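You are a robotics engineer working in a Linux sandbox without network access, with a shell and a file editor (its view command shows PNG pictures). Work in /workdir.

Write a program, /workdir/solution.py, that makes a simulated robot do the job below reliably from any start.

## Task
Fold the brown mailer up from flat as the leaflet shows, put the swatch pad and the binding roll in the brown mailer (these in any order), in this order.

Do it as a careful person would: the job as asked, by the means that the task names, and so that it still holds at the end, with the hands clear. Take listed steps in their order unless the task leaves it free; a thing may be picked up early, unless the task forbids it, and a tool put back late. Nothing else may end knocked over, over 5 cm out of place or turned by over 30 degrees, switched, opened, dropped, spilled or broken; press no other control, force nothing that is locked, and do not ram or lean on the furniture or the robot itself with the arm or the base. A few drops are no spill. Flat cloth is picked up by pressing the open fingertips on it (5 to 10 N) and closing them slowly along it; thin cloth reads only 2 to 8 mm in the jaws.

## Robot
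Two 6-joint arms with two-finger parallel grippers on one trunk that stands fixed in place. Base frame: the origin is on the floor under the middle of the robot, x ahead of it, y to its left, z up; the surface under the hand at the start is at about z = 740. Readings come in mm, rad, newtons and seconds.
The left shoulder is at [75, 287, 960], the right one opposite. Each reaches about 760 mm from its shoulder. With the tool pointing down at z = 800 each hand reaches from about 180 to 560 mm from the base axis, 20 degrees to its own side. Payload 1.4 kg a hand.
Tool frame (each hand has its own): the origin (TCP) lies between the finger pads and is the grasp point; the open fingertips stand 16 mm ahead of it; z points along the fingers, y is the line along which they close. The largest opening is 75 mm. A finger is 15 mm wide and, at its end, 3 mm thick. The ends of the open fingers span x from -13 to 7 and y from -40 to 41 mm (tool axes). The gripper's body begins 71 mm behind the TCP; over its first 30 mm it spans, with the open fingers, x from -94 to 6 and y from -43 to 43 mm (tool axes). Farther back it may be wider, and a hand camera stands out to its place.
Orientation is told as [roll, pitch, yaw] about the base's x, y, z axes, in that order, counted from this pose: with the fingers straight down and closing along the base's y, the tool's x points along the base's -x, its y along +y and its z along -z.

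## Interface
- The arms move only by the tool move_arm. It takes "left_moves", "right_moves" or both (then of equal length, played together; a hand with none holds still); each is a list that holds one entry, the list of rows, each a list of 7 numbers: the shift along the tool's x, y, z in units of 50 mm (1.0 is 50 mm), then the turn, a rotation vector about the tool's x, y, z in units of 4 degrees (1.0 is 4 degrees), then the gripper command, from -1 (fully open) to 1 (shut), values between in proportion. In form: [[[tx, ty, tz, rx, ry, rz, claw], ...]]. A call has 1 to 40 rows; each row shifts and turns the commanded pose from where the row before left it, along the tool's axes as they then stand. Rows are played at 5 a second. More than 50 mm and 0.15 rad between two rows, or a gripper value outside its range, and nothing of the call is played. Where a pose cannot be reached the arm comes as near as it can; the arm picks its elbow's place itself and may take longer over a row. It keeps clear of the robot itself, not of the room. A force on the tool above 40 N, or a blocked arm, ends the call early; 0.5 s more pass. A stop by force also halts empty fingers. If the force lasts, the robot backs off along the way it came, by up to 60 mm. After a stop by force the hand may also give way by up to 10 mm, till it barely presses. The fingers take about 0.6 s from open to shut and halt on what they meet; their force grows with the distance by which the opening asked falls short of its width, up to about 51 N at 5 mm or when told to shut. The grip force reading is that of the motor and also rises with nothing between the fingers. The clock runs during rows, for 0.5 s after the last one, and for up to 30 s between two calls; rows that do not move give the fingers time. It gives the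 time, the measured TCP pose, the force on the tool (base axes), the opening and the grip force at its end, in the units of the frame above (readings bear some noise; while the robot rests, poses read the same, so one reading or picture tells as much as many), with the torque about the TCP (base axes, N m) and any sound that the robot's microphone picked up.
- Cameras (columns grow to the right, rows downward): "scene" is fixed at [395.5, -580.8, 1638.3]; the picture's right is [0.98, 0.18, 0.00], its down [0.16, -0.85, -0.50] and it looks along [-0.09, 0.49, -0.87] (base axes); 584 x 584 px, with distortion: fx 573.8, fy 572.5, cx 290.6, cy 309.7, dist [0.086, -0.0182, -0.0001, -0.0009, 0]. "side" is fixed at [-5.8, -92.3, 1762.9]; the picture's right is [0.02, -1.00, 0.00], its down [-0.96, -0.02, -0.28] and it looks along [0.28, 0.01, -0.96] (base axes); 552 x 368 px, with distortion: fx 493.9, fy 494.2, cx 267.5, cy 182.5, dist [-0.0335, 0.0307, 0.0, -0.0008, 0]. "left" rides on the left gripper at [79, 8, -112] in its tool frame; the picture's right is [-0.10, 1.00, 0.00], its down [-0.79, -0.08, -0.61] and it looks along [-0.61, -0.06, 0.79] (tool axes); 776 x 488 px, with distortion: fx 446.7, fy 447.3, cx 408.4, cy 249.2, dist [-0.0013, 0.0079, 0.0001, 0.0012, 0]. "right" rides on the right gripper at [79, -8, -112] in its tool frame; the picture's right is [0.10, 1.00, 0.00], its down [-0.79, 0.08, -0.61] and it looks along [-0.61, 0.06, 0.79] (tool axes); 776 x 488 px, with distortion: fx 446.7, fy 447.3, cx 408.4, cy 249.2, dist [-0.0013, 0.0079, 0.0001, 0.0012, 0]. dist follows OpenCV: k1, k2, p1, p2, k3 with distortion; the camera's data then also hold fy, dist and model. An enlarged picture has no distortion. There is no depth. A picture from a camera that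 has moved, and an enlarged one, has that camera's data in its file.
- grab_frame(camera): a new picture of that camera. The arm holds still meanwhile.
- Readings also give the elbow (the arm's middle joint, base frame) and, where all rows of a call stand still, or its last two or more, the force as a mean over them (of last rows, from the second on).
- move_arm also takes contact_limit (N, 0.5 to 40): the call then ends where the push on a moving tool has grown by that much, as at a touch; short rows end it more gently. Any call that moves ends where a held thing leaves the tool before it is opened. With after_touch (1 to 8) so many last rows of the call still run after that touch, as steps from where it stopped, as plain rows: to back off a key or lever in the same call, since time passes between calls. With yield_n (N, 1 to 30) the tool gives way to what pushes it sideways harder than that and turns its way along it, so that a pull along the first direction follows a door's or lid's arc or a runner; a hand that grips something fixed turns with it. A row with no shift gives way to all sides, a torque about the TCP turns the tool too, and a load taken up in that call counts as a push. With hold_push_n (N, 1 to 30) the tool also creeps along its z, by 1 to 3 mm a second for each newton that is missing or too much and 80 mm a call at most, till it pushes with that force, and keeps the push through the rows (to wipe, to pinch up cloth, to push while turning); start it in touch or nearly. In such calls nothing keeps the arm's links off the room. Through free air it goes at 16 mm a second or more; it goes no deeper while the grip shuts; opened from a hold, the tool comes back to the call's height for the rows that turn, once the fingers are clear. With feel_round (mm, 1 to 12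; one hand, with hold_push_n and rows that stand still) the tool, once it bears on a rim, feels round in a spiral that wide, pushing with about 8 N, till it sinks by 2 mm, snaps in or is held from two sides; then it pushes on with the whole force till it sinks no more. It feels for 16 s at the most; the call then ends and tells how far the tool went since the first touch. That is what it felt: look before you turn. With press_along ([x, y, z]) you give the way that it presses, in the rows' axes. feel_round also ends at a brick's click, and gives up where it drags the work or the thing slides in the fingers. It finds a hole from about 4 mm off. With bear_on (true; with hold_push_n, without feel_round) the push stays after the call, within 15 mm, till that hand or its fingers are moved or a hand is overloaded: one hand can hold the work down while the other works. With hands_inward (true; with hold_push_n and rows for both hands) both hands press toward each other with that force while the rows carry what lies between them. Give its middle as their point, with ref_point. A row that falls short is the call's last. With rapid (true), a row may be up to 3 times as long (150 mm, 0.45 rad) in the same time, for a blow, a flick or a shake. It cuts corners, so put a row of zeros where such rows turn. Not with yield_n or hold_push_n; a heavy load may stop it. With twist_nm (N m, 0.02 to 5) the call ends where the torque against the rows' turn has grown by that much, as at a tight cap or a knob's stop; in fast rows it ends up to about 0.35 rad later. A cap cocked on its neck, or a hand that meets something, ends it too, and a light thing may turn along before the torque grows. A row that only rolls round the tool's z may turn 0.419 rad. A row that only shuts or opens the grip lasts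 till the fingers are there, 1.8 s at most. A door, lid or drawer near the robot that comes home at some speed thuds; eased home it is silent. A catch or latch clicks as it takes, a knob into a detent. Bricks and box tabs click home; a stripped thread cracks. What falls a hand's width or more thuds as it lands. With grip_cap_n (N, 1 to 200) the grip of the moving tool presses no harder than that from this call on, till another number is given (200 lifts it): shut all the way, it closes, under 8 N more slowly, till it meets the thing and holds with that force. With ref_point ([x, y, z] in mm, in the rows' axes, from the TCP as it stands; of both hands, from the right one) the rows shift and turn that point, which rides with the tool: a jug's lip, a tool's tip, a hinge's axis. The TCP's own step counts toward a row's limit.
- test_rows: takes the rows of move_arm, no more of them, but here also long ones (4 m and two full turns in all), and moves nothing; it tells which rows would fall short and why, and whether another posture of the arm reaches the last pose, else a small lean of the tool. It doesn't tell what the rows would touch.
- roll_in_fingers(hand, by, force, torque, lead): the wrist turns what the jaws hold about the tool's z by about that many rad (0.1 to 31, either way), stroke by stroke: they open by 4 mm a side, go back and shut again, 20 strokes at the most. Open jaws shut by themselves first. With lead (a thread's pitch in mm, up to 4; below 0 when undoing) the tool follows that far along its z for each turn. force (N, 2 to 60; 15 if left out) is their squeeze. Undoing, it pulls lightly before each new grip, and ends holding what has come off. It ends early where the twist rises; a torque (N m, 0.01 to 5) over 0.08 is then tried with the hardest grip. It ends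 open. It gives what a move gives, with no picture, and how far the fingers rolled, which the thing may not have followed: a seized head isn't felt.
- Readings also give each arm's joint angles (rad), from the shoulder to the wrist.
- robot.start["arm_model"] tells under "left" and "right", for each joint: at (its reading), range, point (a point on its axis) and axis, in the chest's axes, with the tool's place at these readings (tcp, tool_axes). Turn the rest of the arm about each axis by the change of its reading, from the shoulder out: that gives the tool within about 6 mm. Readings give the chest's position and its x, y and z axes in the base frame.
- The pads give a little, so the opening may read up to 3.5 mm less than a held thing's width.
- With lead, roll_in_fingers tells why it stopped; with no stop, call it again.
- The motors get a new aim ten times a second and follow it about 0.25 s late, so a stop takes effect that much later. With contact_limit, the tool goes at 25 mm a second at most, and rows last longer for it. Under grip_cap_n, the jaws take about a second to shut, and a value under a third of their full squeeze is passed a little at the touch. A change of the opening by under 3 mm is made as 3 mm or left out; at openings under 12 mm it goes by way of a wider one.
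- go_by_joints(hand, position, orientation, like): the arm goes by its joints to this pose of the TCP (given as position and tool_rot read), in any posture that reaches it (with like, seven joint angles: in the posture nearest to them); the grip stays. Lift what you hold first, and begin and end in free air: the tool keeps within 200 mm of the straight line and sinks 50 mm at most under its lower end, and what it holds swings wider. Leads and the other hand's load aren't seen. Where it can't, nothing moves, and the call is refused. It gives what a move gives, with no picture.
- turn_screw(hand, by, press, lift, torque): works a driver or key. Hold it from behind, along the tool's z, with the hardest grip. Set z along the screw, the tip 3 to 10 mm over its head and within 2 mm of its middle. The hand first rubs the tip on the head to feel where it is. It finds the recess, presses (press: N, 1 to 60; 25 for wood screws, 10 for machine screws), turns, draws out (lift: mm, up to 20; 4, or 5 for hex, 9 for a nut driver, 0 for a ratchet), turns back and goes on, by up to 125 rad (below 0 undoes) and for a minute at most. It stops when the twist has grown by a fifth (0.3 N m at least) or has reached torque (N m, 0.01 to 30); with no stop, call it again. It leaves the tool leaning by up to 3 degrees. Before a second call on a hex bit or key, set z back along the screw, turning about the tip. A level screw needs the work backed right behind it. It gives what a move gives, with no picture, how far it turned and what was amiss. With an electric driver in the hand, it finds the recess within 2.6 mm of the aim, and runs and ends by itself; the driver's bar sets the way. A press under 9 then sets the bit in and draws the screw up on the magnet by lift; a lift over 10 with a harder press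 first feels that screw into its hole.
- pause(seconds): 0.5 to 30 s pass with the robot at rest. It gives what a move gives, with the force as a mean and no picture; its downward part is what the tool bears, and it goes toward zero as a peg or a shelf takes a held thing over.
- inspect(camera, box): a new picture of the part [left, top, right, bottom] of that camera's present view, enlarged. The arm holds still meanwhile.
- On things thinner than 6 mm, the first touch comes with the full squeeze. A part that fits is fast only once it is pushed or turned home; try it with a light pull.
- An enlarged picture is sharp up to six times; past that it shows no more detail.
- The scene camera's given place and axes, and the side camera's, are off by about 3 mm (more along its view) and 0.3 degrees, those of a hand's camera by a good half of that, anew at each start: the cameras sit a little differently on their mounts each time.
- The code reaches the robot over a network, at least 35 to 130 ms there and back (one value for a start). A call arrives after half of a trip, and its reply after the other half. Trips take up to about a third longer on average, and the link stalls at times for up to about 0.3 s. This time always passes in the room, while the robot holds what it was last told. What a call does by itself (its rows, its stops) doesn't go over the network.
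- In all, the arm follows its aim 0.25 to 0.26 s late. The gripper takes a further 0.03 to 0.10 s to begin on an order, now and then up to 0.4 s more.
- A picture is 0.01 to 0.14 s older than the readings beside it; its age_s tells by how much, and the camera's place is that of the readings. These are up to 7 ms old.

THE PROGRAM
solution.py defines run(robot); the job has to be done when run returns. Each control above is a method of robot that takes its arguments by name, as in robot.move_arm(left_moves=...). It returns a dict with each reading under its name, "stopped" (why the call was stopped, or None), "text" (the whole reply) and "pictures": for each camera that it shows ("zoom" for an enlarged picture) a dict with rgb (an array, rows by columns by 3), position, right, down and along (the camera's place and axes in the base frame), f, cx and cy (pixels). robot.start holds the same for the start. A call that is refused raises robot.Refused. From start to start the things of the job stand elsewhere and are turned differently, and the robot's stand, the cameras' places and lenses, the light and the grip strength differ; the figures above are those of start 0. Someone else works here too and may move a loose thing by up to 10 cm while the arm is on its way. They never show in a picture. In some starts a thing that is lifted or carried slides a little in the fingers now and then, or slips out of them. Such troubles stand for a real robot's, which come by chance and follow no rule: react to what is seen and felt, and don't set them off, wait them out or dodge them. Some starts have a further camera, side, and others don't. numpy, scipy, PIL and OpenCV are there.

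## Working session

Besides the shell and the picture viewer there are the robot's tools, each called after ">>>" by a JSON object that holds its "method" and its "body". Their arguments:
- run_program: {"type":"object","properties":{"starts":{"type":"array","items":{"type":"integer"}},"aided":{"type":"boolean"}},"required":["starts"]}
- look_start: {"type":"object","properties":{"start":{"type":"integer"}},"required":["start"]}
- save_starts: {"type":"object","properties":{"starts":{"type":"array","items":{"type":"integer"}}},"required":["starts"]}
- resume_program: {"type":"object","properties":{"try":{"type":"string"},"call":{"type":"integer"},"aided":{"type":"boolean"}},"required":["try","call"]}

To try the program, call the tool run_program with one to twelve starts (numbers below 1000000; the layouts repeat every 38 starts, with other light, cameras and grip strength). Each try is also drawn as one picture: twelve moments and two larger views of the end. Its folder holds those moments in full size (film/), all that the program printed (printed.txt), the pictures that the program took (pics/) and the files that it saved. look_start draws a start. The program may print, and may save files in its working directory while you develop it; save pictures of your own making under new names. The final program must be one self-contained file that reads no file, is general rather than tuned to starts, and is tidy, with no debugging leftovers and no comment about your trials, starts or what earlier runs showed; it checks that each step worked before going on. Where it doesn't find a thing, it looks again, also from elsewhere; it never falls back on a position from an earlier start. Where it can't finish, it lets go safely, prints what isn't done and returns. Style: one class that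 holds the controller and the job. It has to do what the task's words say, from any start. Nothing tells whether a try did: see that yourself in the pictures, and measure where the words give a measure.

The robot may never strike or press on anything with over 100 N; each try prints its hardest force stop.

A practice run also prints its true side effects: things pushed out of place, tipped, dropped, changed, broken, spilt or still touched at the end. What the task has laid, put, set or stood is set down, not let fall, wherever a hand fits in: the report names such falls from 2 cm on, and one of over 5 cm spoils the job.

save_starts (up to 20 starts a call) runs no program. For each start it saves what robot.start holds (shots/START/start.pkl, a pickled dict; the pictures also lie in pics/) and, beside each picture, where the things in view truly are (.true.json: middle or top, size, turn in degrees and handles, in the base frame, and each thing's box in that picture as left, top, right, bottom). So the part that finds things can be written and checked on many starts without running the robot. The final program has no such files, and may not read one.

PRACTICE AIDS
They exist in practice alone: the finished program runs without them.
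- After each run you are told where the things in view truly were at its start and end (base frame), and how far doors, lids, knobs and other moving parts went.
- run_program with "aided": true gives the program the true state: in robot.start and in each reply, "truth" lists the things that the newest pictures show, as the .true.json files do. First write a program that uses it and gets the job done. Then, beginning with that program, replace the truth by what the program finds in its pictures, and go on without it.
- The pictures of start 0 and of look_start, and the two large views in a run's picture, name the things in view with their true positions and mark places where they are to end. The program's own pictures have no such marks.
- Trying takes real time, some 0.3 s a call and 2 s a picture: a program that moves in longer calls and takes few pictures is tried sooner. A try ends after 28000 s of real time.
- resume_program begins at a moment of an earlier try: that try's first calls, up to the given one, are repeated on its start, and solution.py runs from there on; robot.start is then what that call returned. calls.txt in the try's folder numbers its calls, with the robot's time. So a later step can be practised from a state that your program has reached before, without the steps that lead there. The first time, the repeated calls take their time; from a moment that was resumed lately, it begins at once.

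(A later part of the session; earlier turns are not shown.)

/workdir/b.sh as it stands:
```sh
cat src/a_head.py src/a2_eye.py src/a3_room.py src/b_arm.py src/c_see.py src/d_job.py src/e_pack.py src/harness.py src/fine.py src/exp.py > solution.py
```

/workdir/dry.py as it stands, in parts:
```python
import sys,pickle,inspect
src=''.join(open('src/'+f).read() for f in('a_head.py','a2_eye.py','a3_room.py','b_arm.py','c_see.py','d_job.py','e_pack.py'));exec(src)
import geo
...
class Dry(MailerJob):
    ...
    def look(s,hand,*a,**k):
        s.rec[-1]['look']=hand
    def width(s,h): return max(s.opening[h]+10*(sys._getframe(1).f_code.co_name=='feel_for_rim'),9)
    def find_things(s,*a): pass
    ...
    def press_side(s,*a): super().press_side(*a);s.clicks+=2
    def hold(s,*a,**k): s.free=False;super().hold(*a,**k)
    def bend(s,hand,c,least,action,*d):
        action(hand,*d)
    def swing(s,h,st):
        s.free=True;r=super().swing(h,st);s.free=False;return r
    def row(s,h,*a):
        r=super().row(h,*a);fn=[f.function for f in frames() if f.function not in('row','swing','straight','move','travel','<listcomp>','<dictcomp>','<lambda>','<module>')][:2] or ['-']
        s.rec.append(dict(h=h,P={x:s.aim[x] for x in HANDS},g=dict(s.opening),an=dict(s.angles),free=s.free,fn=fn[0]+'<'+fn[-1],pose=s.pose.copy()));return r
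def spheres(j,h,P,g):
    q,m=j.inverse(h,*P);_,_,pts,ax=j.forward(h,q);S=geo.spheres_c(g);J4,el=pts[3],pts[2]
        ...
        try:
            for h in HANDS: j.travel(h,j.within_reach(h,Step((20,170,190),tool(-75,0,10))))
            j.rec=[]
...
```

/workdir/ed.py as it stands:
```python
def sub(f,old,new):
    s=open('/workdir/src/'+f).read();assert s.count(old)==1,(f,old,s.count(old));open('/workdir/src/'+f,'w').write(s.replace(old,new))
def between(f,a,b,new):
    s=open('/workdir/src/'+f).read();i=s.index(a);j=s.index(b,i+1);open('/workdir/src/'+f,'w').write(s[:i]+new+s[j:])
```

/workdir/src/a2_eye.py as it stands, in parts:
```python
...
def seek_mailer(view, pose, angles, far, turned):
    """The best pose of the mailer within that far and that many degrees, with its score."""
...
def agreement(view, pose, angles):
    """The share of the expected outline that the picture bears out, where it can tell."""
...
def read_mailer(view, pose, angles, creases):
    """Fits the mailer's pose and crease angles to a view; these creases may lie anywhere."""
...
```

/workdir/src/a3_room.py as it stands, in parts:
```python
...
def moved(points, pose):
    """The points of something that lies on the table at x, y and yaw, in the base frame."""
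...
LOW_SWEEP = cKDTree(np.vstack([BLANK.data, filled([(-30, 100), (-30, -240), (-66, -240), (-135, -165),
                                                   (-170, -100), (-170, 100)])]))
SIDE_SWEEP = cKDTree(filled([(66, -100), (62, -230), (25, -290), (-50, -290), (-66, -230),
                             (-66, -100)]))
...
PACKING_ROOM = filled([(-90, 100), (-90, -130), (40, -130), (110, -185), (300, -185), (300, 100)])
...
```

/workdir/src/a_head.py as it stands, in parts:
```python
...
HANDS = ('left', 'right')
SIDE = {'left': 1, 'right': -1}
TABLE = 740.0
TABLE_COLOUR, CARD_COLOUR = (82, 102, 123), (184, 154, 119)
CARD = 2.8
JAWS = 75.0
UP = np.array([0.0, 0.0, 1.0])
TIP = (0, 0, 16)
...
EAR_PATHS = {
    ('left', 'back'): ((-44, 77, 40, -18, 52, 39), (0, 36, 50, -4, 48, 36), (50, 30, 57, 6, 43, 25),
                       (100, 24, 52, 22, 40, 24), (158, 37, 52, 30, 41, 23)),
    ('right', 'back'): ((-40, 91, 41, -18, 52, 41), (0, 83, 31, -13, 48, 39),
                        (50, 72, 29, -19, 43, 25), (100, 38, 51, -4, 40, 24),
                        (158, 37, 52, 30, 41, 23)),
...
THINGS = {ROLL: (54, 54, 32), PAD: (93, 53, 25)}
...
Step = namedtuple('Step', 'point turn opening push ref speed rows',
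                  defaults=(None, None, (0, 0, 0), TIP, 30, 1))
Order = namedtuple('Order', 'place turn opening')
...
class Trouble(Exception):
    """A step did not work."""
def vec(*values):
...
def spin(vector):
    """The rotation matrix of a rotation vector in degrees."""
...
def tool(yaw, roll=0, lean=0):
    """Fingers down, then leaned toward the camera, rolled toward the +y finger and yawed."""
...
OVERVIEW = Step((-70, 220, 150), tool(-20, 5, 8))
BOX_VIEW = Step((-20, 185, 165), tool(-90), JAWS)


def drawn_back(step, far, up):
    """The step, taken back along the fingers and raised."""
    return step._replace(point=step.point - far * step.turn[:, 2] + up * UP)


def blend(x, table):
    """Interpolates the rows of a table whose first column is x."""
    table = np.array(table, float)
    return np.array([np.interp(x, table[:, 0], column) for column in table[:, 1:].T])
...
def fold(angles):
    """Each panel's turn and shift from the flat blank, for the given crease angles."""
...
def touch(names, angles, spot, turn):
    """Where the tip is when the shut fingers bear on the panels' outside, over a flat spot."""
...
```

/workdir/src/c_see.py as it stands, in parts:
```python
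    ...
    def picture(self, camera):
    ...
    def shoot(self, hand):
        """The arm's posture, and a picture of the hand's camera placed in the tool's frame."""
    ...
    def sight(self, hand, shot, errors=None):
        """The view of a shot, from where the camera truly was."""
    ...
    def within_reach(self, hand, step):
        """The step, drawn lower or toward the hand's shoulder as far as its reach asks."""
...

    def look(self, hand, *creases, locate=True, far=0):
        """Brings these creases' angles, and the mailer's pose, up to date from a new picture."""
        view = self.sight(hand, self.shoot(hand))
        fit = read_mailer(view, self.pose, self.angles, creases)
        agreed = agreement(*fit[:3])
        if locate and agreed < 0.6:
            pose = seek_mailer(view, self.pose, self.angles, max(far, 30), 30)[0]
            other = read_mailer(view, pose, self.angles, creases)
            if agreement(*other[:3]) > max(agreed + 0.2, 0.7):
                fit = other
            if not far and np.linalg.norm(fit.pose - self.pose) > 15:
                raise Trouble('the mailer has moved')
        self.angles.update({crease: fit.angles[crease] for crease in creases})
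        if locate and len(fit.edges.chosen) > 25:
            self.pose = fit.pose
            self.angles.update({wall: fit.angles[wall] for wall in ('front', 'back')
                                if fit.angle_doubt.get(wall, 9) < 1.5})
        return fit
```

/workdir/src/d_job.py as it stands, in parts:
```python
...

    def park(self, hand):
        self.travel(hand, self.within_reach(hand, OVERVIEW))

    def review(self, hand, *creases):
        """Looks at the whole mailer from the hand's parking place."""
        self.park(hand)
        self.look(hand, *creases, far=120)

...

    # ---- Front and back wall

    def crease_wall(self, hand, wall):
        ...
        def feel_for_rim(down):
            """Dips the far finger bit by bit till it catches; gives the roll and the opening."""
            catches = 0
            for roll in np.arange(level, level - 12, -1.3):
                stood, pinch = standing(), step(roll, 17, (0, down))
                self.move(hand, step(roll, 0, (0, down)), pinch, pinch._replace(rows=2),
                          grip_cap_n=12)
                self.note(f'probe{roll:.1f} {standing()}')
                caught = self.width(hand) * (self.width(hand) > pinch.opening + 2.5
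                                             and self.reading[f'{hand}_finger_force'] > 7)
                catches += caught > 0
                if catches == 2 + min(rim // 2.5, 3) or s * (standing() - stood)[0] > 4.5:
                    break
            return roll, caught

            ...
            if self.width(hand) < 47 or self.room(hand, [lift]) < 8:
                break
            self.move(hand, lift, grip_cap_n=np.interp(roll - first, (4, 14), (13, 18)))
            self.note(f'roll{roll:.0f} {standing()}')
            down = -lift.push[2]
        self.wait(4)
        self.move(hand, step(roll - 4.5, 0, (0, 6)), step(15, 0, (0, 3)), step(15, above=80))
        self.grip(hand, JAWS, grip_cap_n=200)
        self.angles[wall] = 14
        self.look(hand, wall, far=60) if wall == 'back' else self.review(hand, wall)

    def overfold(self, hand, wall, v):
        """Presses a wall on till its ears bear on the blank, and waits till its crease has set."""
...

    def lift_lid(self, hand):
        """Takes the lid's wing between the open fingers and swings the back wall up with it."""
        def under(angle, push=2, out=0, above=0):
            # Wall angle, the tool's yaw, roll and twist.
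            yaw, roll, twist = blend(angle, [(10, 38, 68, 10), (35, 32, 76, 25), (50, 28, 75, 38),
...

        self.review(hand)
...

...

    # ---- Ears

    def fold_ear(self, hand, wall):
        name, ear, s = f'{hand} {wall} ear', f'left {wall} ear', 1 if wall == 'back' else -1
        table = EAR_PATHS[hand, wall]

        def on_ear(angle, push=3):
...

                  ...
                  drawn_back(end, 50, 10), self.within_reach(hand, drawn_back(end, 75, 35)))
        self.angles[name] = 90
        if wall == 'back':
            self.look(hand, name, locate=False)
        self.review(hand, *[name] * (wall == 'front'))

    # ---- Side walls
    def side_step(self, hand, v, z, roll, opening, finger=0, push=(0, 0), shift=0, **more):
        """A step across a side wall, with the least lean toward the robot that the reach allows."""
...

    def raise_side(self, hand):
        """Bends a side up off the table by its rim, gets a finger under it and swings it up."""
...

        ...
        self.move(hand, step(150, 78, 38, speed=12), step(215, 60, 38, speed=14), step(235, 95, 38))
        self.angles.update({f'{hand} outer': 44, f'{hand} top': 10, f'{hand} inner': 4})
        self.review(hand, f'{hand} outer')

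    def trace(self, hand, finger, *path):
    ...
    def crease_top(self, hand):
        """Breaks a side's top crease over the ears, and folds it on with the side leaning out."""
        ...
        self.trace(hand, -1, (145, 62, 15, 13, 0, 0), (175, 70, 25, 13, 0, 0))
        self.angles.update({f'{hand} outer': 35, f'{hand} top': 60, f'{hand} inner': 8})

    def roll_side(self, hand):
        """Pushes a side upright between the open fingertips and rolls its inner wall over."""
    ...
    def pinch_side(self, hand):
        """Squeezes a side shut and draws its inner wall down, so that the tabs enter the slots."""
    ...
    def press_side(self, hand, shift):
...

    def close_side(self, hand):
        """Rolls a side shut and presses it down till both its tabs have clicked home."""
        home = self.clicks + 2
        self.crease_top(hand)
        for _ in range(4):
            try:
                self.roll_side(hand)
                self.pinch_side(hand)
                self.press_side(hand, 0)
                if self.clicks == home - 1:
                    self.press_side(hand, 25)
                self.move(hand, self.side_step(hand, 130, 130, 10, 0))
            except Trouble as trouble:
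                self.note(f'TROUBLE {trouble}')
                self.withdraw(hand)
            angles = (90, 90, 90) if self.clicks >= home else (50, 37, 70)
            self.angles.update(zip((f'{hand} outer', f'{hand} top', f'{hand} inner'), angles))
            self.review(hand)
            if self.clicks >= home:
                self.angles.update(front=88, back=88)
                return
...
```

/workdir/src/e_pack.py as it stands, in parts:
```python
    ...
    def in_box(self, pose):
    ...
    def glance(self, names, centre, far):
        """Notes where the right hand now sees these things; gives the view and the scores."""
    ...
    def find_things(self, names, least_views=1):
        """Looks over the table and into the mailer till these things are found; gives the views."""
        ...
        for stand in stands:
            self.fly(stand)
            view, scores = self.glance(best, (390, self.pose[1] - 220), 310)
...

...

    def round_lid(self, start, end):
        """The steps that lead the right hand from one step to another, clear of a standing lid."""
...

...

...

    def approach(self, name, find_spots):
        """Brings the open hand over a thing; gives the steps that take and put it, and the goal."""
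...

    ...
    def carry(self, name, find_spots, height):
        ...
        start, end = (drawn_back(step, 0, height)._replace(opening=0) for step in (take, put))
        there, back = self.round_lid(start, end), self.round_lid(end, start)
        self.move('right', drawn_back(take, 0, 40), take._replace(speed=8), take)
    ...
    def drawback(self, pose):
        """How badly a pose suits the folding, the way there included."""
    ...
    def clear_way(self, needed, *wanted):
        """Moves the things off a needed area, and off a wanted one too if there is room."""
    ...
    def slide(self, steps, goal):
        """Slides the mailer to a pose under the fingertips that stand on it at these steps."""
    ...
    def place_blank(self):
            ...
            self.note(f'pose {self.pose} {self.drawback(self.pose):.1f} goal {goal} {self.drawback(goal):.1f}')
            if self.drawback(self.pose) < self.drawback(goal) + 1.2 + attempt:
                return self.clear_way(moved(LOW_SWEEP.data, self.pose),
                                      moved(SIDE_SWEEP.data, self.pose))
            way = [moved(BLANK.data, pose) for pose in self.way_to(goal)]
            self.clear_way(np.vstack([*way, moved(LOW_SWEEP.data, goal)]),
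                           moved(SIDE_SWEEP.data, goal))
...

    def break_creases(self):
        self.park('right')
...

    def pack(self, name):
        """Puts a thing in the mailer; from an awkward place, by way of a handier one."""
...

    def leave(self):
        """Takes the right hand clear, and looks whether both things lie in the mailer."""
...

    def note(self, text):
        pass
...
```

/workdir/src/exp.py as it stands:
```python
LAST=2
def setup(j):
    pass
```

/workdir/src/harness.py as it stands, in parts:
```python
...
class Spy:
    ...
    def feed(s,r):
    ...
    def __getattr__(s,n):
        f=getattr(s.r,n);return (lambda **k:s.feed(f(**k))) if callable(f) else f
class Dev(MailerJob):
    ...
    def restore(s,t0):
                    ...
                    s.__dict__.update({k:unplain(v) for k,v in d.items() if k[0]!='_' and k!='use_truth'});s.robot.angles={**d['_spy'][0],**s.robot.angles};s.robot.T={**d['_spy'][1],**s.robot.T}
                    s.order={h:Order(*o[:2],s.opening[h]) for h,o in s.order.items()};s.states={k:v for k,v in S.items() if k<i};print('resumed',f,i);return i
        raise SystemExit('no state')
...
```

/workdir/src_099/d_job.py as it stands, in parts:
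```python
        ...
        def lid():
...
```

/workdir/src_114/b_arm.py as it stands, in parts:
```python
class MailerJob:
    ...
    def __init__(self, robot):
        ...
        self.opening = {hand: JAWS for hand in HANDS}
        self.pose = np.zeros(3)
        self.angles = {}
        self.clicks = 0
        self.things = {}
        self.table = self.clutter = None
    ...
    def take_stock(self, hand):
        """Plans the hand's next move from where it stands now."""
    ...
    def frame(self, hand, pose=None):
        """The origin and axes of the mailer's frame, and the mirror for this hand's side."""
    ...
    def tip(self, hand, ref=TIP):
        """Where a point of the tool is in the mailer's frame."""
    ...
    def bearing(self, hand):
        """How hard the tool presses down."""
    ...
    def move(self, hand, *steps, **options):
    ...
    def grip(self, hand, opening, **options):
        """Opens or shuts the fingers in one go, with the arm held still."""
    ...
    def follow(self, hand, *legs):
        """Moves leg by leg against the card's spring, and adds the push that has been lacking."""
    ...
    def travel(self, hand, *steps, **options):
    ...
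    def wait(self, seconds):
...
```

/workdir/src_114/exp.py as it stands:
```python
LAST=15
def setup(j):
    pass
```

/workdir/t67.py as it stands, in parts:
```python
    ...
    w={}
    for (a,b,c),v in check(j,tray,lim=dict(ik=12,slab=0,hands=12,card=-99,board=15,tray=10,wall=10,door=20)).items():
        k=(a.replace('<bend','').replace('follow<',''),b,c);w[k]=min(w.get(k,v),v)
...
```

```bash
cd /workdir; cp -r src src_119; cat > e.py <<'EOF'
from ed import *
sub('d_job.py',"""                caught = self.width(hand) * (self.width(hand) > pinch.opening + 2.5
                                             and self.reading[f'{hand}_finger_force'] > 7)""","""                caught = self.width(hand) * (self.width(hand) > pinch.opening + 5
                                             and self.reading[f'{hand}_finger_force'] > 4)""")
sub('a_head.py',"""BOX_VIEW = Step((-20, 185, 165), tool(-90), JAWS)
""","""BOX_VIEW = Step((-20, 185, 165), tool(-90), JAWS)
WALL_VIEWS = {'front': Step((20, 205, 135), tool(-90, 0, 5), 0),
              'back': Step((-50, 205, 135), tool(-90, 0, 5), 0)}

# How one hand pins the floor while the other works.
HOLDS = {'back': Step(vec(-26, 55, 5), tool(-100, -50, 8), 0, vec(0, 0, -18)),
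         'front': Step(vec(-12, 40, 5), tool(-10, 0, 20), 50, vec(-4, 0, -24)),
         'right ears': Step(vec(26, 40, 5), tool(-8, 0, 37), 50, vec(-4, 0, -24)),
         'left side': Step(vec(15, 40, 5), tool(-32, 0, 42), 50, vec(0, 0, -22)),
         'right side': Step(vec(8, 36, 5), tool(-20, 0, 36), 50, vec(0, 0, -22))}
""")
sub('a_head.py',"SIDE = {'left': 1, 'right': -1}\n","SIDE = {'left': 1, 'right': -1}\nOTHER = {'left': 'right', 'right': 'left'}\n")
sub('a_head.py',"""        self.pose = np.zeros(3)
        self.angles = {}
        self.clicks = 0
""","""        self.pose = self.home = np.zeros(3)
        self.angles, self.known, self.holding = {}, {}, {}
        self.clicks = 0
""")
between('c_see.py',"    def look(self, hand, *creases","        return fit\n",'''    def look(self, hand, *creases, locate=True, anywhere=False):
        """Brings these creases' angles, and the mailer's pose, up to date from a new picture."""
        view = self.sight(hand, self.shoot(hand))
        fit = read_mailer(view, self.pose, self.angles, creases)
        agreed = agreement(*fit[:3])
        if locate and agreed < (0.78 if anywhere else 0.6):
            for angles in (self.angles, {**self.angles, **self.known}):
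                pose = seek_mailer(view, self.pose, angles, 120, 30)[0]
                other = read_mailer(view, pose, angles, creases)
                if agreement(*other[:3]) > max(agreed + 0.1, 0.7) and len(other.edges.chosen) > 25:
                    fit, agreed, self.angles = other, agreement(*other[:3]), dict(angles)
            if anywhere and agreed < 0.4:
                raise Trouble('the mailer does not look as it should')
            if not anywhere and np.linalg.norm(fit.pose - self.pose) > 15:
                raise Trouble('the mailer has moved')
        self.angles.update({crease: fit.angles[crease] for crease in creases})
        if locate and len(fit.edges.chosen) > 25:
            self.pose = fit.pose
            self.angles.update({wall: fit.angles[wall] for wall in ('front', 'back')
                                if fit.angle_doubt.get(wall, 9) < 1.5})
        self.known = dict(self.angles)
''')
between('d_job.py',"    def park(self, hand):","    # ---- Front and back wall",'''    def round_lid(self, hand, start, end):
        """The steps that lead a hand from one step to another, clear of a standing lid."""
        def aside(step):
            u, v, z = step.point
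            return [self.within_reach(hand, step._replace(point=vec(u - 12 * (u < 20), out, z)))
                    for out in np.arange(v + 60, 280, 60) if u > -60]

        if self.angles.get('back', 0) < 45:
            return [end]
        return [*aside(start), *aside(end)[::-1], end]

    def fly(self, hand, step):
        """Brings an empty hand from anywhere to a step, or as near to it as it reaches."""
        _, axes, mirror = self.frame(hand)
        here = Step(self.tip(hand), axes.T @ self.aim[hand][1] @ mirror)
        self.travel(hand, *self.round_lid(hand, here, self.within_reach(hand, step)))

    def park(self, hand):
        self.travel(hand, self.within_reach(hand, OVERVIEW))

    def review(self, hand, crease=''):
        """Looks at the mailer from where that crease shows best, and parks the hand."""
        walls = [wall for wall in WALL_VIEWS if wall in crease and self.angles.get(wall, 0) > 45]
        self.park(hand)
        for wall in walls:
            self.travel(hand, self.within_reach(hand, WALL_VIEWS[wall]))
        self.look(hand, *[crease] * bool(crease), anywhere=True)
        if walls:
            self.park(hand)

    def withdraw(self, hand):
        """Lets go, and draws the hand back along its fingers and up."""
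        self.holding.pop(hand, None)
        self.take_stock(hand)
        if self.reading[f'{hand}_finger_force'] > 5 and self.width(hand) > 2:
            self.grip(hand, min(self.width(hand) + 14, JAWS), grip_cap_n=200)
        origin, axes, _ = self.frame(hand)
        for back, height in ((45, 70), (25, 120)):
            point = self.tip(hand) - back * self.aim[hand][1][:, 2] @ axes
            with suppress(Trouble):
                self.move(hand, Step(np.maximum(point, (-999, -999, height)), speed=15),
                          grip_cap_n=200)

    def recover(self):
        """Takes both hands out of the work, the one that holds it last."""
        for hand in sorted(HANDS, key=self.holding.__contains__):
            with suppress(Trouble):
                if hand in self.holding or self.tip(hand)[2] < 125 or self.tip(hand)[0] > 0:
                    self.withdraw(hand)
                self.fly(hand, OVERVIEW)

    def hold(self, hand, name):
        """Pins the mailer's floor to the table, and draws the mailer home if it has wandered."""
        step = HOLDS[name]
        if self.holding.get(hand) == name and self.near_home():
            return
        self.unhold()
        self.travel(hand, Step(step.point + (-30, 10, 85), step.turn, step.opening))
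        if self.land(hand, Step(step.point, step.turn)) > 15:
            raise Trouble('the fingers do not come down on the floor of the mailer')
        if not self.near_home():
            self.slide({hand: Step(self.tip(hand))}, self.home)
        point, push = self.tip(hand), step.push + 8 * UP
        for _ in range(4):
            self.move(hand, Step(point, push=push, rows=3))
            self.note('hold')
            lacking = -step.push[2] - self.bearing(hand)
            if -8 < lacking < 2:
                break
            push = push - np.clip(lacking, -4, 6) * UP
        self.holding[hand] = name

    def near_home(self):
        return np.linalg.norm((self.pose - self.home) * (1, 1, 3)) < 24

    def unhold(self):
        for hand in list(self.holding):
            origin, axes, _ = self.frame(hand)
            place, turn = self.aim[hand]
            point = (place + turn @ TIP - origin) @ axes
            self.move(hand, Step(point, rows=4), Step(point + 8 * UP, speed=5),
                      Step(point + (-30, 10, 85)))
            del self.holding[hand]
            self.park(hand)

    def bend(self, hand, action, crease, least, hold=None):
        """Folds a crease by an action, till it is seen to stay at that angle at least."""
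        if hold:
            self.hold(OTHER[hand], hold)
        self.review(hand, crease)
        if self.angles[crease] < least:
            action(hand, crease)
            self.review(hand, crease)
        if self.angles[crease] < least:
            raise Trouble(f'the crease of the {crease} panel does not stay folded')

''')
sub('d_job.py',"""        self.angles[wall] = 14
        self.look(hand, wall, far=60) if wall == 'back' else self.review(hand, wall)
""","""        self.angles[wall] = 14
""")
between('d_job.py',"    def lift_lid(self, hand):","    # ---- Ears",'''    def lift_lid(self, hand, wall):
        """Takes the lid's wing between the open fingers and swings the back wall up with it."""
        def under(angle, push=2, out=0, above=0):
            # Wall angle, the tool's yaw, roll and twist.
            yaw, roll, twist = blend(angle, [(10, 38, 68, 10), (35, 32, 76, 25), (50, 28, 75, 38),
                                             (70, 20, 68, 52), (90, 14, 62, 65), (120, 15, 62, 72)])
            turn, shift = fold({wall: angle})[wall]
            return Step(turn @ (198 - out / 2, 142 + out, 0) + shift + above * UP,
                        tool(yaw, roll) @ spin((0, 0, twist)), JAWS, push * turn[:, 2],
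                        (5.5, JAWS / 2, -24), 12)

        first = max(self.angles[wall] - 4, 9.5)
        self.travel(hand, under(first, 0, 50, 80))
        self.move(hand, under(first, 0, 48, 10), under(first, 0, 42), under(first, 0))
        self.note('under')
        self.move(hand, *map(under, np.linspace(first + 8, 120, 12)))
        self.note('lift')
        self.wait(4)
        self.move(hand, *(under(angle, 0) for angle in range(110, 50, -10)), under(55, 0, 55))
        self.angles[wall] = 60
        self.travel(hand, self.within_reach(hand, BESIDE_LID))

    def raise_back_wall(self, hand, wall):
        def behind(angle, push=1.5, out=0):
            # Wall angle, the tool's yaw, roll and lean, the spot of the card under the tip.
            *turn, u, v = blend(angle, [(45, 35, 52, 0, 200, 108), (70, 25, 45, 0, 200, 108),
                                        (90, 10, 30, 5, 190, 102), (110, -20, 22, 8, 150, 80),
                                        (125, -55, 22, 10, 112, 62), (132, -70, 22, 10, 108, 60)])
            turn, normal = tool(*turn), fold({wall: angle})[wall][0][:, 2]
            point = touch([wall, 'lid', 'left wing'], {wall: angle}, (u, v), turn)
            return Step(point + (0, out, 0), turn, 0, push * normal, speed=12)

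        first = self.angles[wall] - 8
        self.travel(hand, self.within_reach(hand, BESIDE_LID), behind(first, 0, 56))
        self.move(hand, behind(first, 0), *map(behind, np.linspace(first + 5, 132, 16)))
        self.overfold(hand, wall, 60)
        self.move(hand, *(behind(angle, 0) for angle in range(140, 70, -5)), behind(75, 0, 62))
        self.travel(hand, self.within_reach(hand, BESIDE_LID))
        self.park(hand)
        self.unhold()

    @staticmethod
    def behind_front_wall(angle, push=5):
        turn, normal = tool(-90, -20, 31), fold({'front': angle})['front'][0][:, 2]
        return Step(touch(['front'], {'front': angle}, (-108, 67), turn), turn, 0, push * normal,
                    speed=10)

    def push_front_wall(self, hand, *lasts):
        self.follow(hand, *([self.behind_front_wall(angle) for angle in range(last - 15, last + 1, 5)]
                            for last in lasts))

    def leave_front_wall(self, hand, first, last):
        """Lets the front wall spring back slowly, and takes the hand away."""
        steps = [self.behind_front_wall(angle, 0) for angle in range(first, last - 1, -10)]
        self.move(hand, *steps, self.within_reach(hand, Step((-95, 90, 100), steps[0].turn)))

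    def lift_front_wall(self, hand, wall):
        """Slides the fingertips under the front wall's rim and swings the wall up."""
        behind = self.behind_front_wall
        self.travel(hand, Step((-135, 80, 100), behind(0).turn, 0))
        low = max(self.land(hand, Step(vec(-136, 67, 0), behind(0).turn)), -1) + 3.5
        self.note(f'land {low:.1f}')
        self.move(hand, Step((-136, 67, low), rows=3))
        for u, push, rise in ((-124, 0, 0), (-120, 1, 1), (-116, 3, 2), (-114, 5, 4)):
            self.move(hand, behind(30, push)._replace(point=vec(u, 67, low + rise), rows=3))
        self.note('under')
        self.push_front_wall(hand, 45, 65, 85, 105)
        self.wait(4)
        self.leave_front_wall(hand, 100, 50)
        self.angles[wall] = 60

    def get_behind_front_wall(self, hand):
        step = self.behind_front_wall(min(self.angles['front'] - 10, 62), 0)
        self.travel(hand, self.within_reach(hand, Step((-95, 90, 100), step.turn, 0)))
        self.move(hand, drawn_back(step, 0, 25), step)

    def raise_front_wall(self, hand, wall):
        self.get_behind_front_wall(hand)
        self.push_front_wall(hand, 80, 100, 115, 130)
        self.overfold(hand, wall, 67)
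        self.leave_front_wall(hand, 140, 70)

    def square_front_wall(self, hand, wall):
        """Pushes the front wall upright again, so that its ears sink below the sides' tops."""
        self.get_behind_front_wall(hand)
        self.follow(hand, [self.behind_front_wall(80, 0), self.behind_front_wall(97, 3)],
                    *[[self.behind_front_wall(97, 3)]] * 2)
        self.wait(8)
        self.leave_front_wall(hand, 90, 70)
        self.angles[wall] = 85

''')
sub('a_head.py',"BOX_VIEW = Step(","BESIDE_LID = Step((40, 225, 140), tool(-10, 20, 10))\nBOX_VIEW = Step(")
sub('d_job.py',"""    def fold_ear(self, hand, wall):
        name, ear, s = f'{hand} {wall} ear', f'left {wall} ear', 1 if wall == 'back' else -1
        table = EAR_PATHS[hand, wall]
""","""    def fold_ear(self, hand, name):
        wall = name.split()[1]
        ear, s, table = f'left {wall} ear', 1 if wall == 'back' else -1, EAR_PATHS[hand, wall]
""")
sub('d_job.py',"""        self.angles[name] = 90
        if wall == 'back':
            self.look(hand, name, locate=False)
        self.review(hand, *[name] * (wall == 'front'))
""","""        self.angles[name] = 90
""")
sub('d_job.py',"    def raise_side(self, hand):","    def raise_side(self, hand, outer):")
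sub('d_job.py',"""        self.angles.update({f'{hand} outer': 44, f'{hand} top': 10, f'{hand} inner': 4})
        self.review(hand, f'{hand} outer')
""","""        self.angles.update({outer: 44, f'{hand} top': 10, f'{hand} inner': 4})
""")
s=open('src/d_job.py').read();s=s[:s.index("    def close_side(self, hand):")]+'''    def close_side(self, hand):
        """Rolls a side shut and presses it down till both its tabs have clicked home."""
        self.hold(OTHER[hand], f'{hand} side')
        self.review(hand)
        if self.clicks < 2:
            self.crease_top(hand)
            self.angles.update({f'{hand} outer': 50, f'{hand} top': 37, f'{hand} inner': 70})
            self.roll_side(hand)
            self.pinch_side(hand)
            self.press_side(hand, 0)
            if self.clicks == 1:
                self.press_side(hand, 25)
            self.move(hand, self.side_step(hand, 130, 130, 10, 0))
            self.park(hand)
        if self.clicks < 2:
            raise Trouble(f'the tabs of the {hand} side do not click home')
        self.angles.update({f'{hand} {panel}': 90 for panel in ('outer', 'top', 'inner')},
                           front=88, back=88)
        self.review(hand)
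'''
open('src/d_job.py','w').write(s)
between('e_pack.py',"    def round_lid(self, start, end):","    def approach(self, name","")
s=open('src/e_pack.py').read();s=s.replace("self.fly(","self.fly('right', ").replace("self.round_lid(start, end), self.round_lid(end, start)","self.round_lid('right', start, end), self.round_lid('right', end, start)").replace("far=120)","anywhere=True)");open('src/e_pack.py','w').write(s)
sub('e_pack.py',"""                return self.clear_way(moved(LOW_SWEEP.data, self.pose),""","""                self.home = self.pose
                return self.clear_way(moved(LOW_SWEEP.data, self.pose),""")
between('e_pack.py',"    def break_creases(self):","    def pack(self, name):",'''    def straighten_front(self):
        """Squares the front wall if folding the ears has drawn it outward."""
        self.hold('right', 'left side')
        self.review('left', 'front')
        if self.angles['front'] < 81:
            self.square_front_wall('left', 'front')
            self.review('left', 'front')

    def clear_right_side(self):
        self.hold('left', 'right side')
        self.find_things(THINGS)
        self.clear_way(moved(SIDE_SWEEP.data, self.pose), moved(PACKING_ROOM, self.packing_pose()))
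        self.fly('right', OVERVIEW)

    def packing_pose(self):
        return vec(self.pose[0], min(self.pose[1], 115), self.pose[2])

    def hand_over(self):
        """Slides the box to where the right hand reaches into it, and takes the left hand away."""
        goal = self.packing_pose()
        if self.pose[1] > goal[1] + 15:
            self.hold('left', 'right side')
            self.clear_way(moved(PACKING_ROOM, goal))
            self.fly('right', Step((-70, 330, 150), OVERVIEW.turn))
            self.home = goal
            self.slide({'left': Step(vec(*self.tip('left')))}, goal)
        self.unhold()
        self.review('left')
        self.travel('left', self.within_reach('left', Step((-70, 310, 170), OVERVIEW.turn)))
        self.review('right')

''')
between('e_pack.py',"    def leave(self):","    def note(self, text):",'''    def check_contents(self):
        """Looks from above whether both things lie in the mailer, and packs what does not."""
        self.fly('right', BOX_VIEW)
        scores = self.glance(dict.fromkeys(THINGS, 0.3), self.pose, 110)[1]
        for name in THINGS:
            if scores[name] <= 0.3:
                self.find_things([name])
            if not self.in_box(self.things[name]):
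                self.pack(name)
        self.fly('right', BOX_VIEW)

    def steps(self):
        def bend(*details):
            return partial(self.bend, *details)

        return {
            'finding the mailer and the things': self.make_room,
            'placing the blank': self.place_blank,
            'creasing the front wall': bend('left', self.crease_wall, 'front', 11),
            'creasing the back wall': bend('left', self.crease_wall, 'back', 9, 'back'),
            'lifting the lid': bend('left', self.lift_lid, 'back', 45, 'back'),
            'raising the back wall': bend('left', self.raise_back_wall, 'back', 80, 'back'),
            'lifting the front wall': bend('right', self.lift_front_wall, 'front', 40, 'front'),
            'raising the front wall': bend('right', self.raise_front_wall, 'front', 78, 'right ears'),
            **{f'folding the {hand} {wall} ear in':
               bend(hand, self.fold_ear, f'{hand} {wall} ear', 70, hold)
               for hand, hold in (('right', 'right ears'), ('left', 'left side'))
               for wall in ('back', 'front')},
            'squaring the front wall': self.straighten_front,
            'raising the left side': bend('left', self.raise_side, 'left outer', 25, 'left side'),
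            'locking the left side': partial(self.close_side, 'left'),
            'making room for the right side': self.clear_right_side,
            'raising the right side': bend('right', self.raise_side, 'right outer', 25, 'right side'),
            'locking the right side': partial(self.close_side, 'right'),
            'bringing the box into reach': self.hand_over,
            **{f'packing the {name}': partial(self.pack, name) for name in THINGS},
            'checking the contents': self.check_contents}

    def persist(self, step):
        """Tries a step a few times; after a mishap the hands let go and look afresh."""
        self.clicks = 0
        for attempt in range(6):
            try:
                if attempt:
                    self.recover()
                    if self.table is not None:
                        self.review(HANDS[attempt % 2 == 0])
                return step()
            except (Trouble, self.robot.Refused) as trouble:
                self.note(f'TROUBLE {trouble}')
                reason = trouble
        raise Trouble(reason)

    def stages(self):
        return [partial(self.persist, step) for step in self.steps().values()]

''')
sub('e_pack.py',"""            if self.drawback(self.pose) < self.drawback(goal) + 1.2 + attempt:
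                self.home = self.pose
                return self.clear_way(moved(LOW_SWEEP.data, self.pose),
                                      moved(SIDE_SWEEP.data, self.pose))
""","""            if self.drawback(self.pose) < self.drawback(goal) + 1.2 + attempt:
                self.home = self.pose
                self.clear_way(moved(LOW_SWEEP.data, self.pose), moved(SIDE_SWEEP.data, self.pose))
                return self.park('right')
""")
sub('harness.py',"f=getattr(s.r,n);return (lambda **k:s.feed(f(**k))) if callable(f) else f","f=getattr(s.r,n);return (lambda **k:s.feed(f(**k))) if callable(f) and n!='Refused' else f")
sub('harness.py',"s.order={h:Order(*o[:2],s.opening[h]) for h,o in s.order.items()};","s.home=s.home if s.home.any() else s.pose;s.order={h:Order(*o[:2],s.opening[h]) for h,o in s.order.items()};")
s=open('dry.py').read()
s=s.replace("""    def hold(s,*a,**k): s.free=False;super().hold(*a,**k)
    def bend(s,hand,c,least,action,*d):
        action(hand,*d)
""","""    def hold(s,*a,**k): s.free=False;super().hold(*a,**k)
    def near_home(s): return True
    def land(s,*a): super().land(*a);return 0
    def persist(s,st): s.clicks=0;st()
    def bend(s,hand,action,c,least,hold=None):
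        s.angles.setdefault(c,0)
        if hold: s.hold(OTHER[hand],hold)
        s.review(hand,c);action(hand,c);s.review(hand,c)
""").replace("[2:12]","[2:18]").replace("s.rec[-1]['look']=hand","s.rec[-1]['look']=hand;s.angles['front']=min(s.angles.get('front',0),80)").replace("for h in HANDS: j.travel(h,j.within_reach(h,Step((20,170,190),tool(-75,0,10))))","for h in HANDS: j.park(h)").replace("+10*(sys._getframe(1)","+10*(sys._getframe(1)").replace("=='feel_for_rim'),9)","=='feel_for_rim')+13*(sys._getframe(1).f_code.co_name=='crease_wall' and s.opening[h]<43),9)")
open('dry.py','w').write(s)
s=open('t67.py').read().replace("[2:12]","[2:18]").replace("for h in HANDS: j.travel(h,j.within_reach(h,Step((20,170,190),tool(-75,0,10))))","for h in HANDS: j.park(h)").replace("card=-99","card=6");open('t67.py','w').write(s)
EOF
python3 e.py; sh b.sh; python3 t67.py "[((417,130,10.5),(389,-385)),((395,138,6),(289,-385)),((417,215,11),(339,-235)),((425,245,12),(489,-235)),((410,30,9),(389,-435))]"
```

```text
(417, 130, 10.5) (389, -385) 
(395, 138, 6) (289, -385) lift_lid l door -1 [202,151,119]F; raise_back_wall l door -6 [186,164,78]F; land<raise_front_wall r slab -4 [-136,-67,-2]M; raise_front_wall r slab -4 [-136,-67,-1]M; fold_ear r board 5 [112,-127,41]M
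(417, 215, 11) (339, -235) fold_ear r board -0 [112,-127,41]M; fold_ear r tray 6 [-71,-148,23]M
(425, 245, 12) (489, -235) 
(410, 30, 9) (389, -435) Traceback (most recent call last):
  File "/workdir/e.py", line 18, in <module>
    sub('a_head.py',"""        self.pose = np.zeros(3)
    ~~~^^^^^^^^^^^^^^^^^^^^^^^^^^^^^^^^^^^^^^^^^^^^^^^
            self.angles = {}
            ^^^^^^^^^^^^^^^^
    ...<3 lines>...
            self.clicks = 0
            ^^^^^^^^^^^^^^^
    """)
    ^^^^
  File "/workdir/ed.py", line 2, in sub
    s=open('/workdir/src/'+f).read();assert s.count(old)==1,(f,old,s.count(old));open('/workdir/src/'+f,'w').write(s.replace(old,new))
                                            ^^^^^^^^^^^^^^^
AssertionError: ('a_head.py', '        self.pose = np.zeros(3)\n        self.angles = {}\n        self.clicks = 0\n', 0)
```

```bash
cd /workdir; cp src_119/* src/; grep -n "self.pose = np.zeros" src/*.py; grep -n "def park\|def look" src/*.py; sed -i 's/sub(.a_head.py.,"""        self.pose = np.zeros(3)/sub("b_arm.py","""        self.pose = np.zeros(3)/' e.py; python3 e.py; sh b.sh; python3 t67.py "[((417,130,10.5),(389,-385)),((395,138,6),(289,-385)),((417,215,11),(339,-235)),((425,245,12),(489,-235)),((410,30,9),(389,-435))]"
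```

```text
src/b_arm.py:10:        self.pose = np.zeros(3)
src/c_see.py:92:    def look(self, hand, *creases, locate=True, far=0):
src/d_job.py:3:    def park(self, hand):
src/harness.py:90:    def look(s,hand,*creases,**k):
(417, 130, 10.5) (389, -385) 
(395, 138, 6) (289, -385) lift_lid l door -1 [202,151,119]F; raise_back_wall l door -6 [186,164,78]F; land<land r slab -4 [-136,-67,-2]M; lift_front_wall r slab -4 [-136,-67,-3]M; fold_ear r board 5 [112,-127,41]M
(417, 215, 11) (339, -235) fold_ear r board -0 [112,-127,41]M; fold_ear r tray 4 [-84,-147,20]M
(425, 245, 12) (489, -235) 
(410, 30, 9) (389, -435) 
```

```bash
cd /workdir; cat > e.py <<'EOF'
from ed import *
sub('d_job.py',"""        if self.clicks < 2:
            self.crease_top(hand)
            self.angles.update({f'{hand} outer': 50, f'{hand} top': 37, f'{hand} inner': 70})
            self.roll_side(hand)
""","""        if self.angles[f'{hand} inner'] < 45:
            self.crease_top(hand)
        if self.clicks < 2:
            self.angles.update({f'{hand} outer': 50, f'{hand} top': 37, f'{hand} inner': 70})
            self.roll_side(hand)
""")
sub('d_job.py',"""        self.angles.update({f'{hand} outer': 35, f'{hand} top': 60, f'{hand} inner': 8})
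""","")
sub('d_job.py',"""        if self.angles[f'{hand} inner'] < 45:""","""        if self.angles.get(f'{hand} inner', 0) < 45:""")
EOF
python3 e.py; printf 'LAST=30\ndef setup(j):\n    pass\n' > src/exp.py; sh b.sh; python3 smoke.py 115_0 2; python3 -m pyflakes solution.py 2>&1 | head
```

```text
EXC Trouble the mailer does not look as it should ['persist:1815']
[119] end: l(-71,221,151) e(-1,1,1) F(0,0,0) g9/10   
[119] end: r(-72,221,151) e(-2,1,1) F(0,0,0) g9/10   

resume 115_start0 [['60', '104.0'], ['61', '104.1']]
python3.13: No module named pyflakes
```

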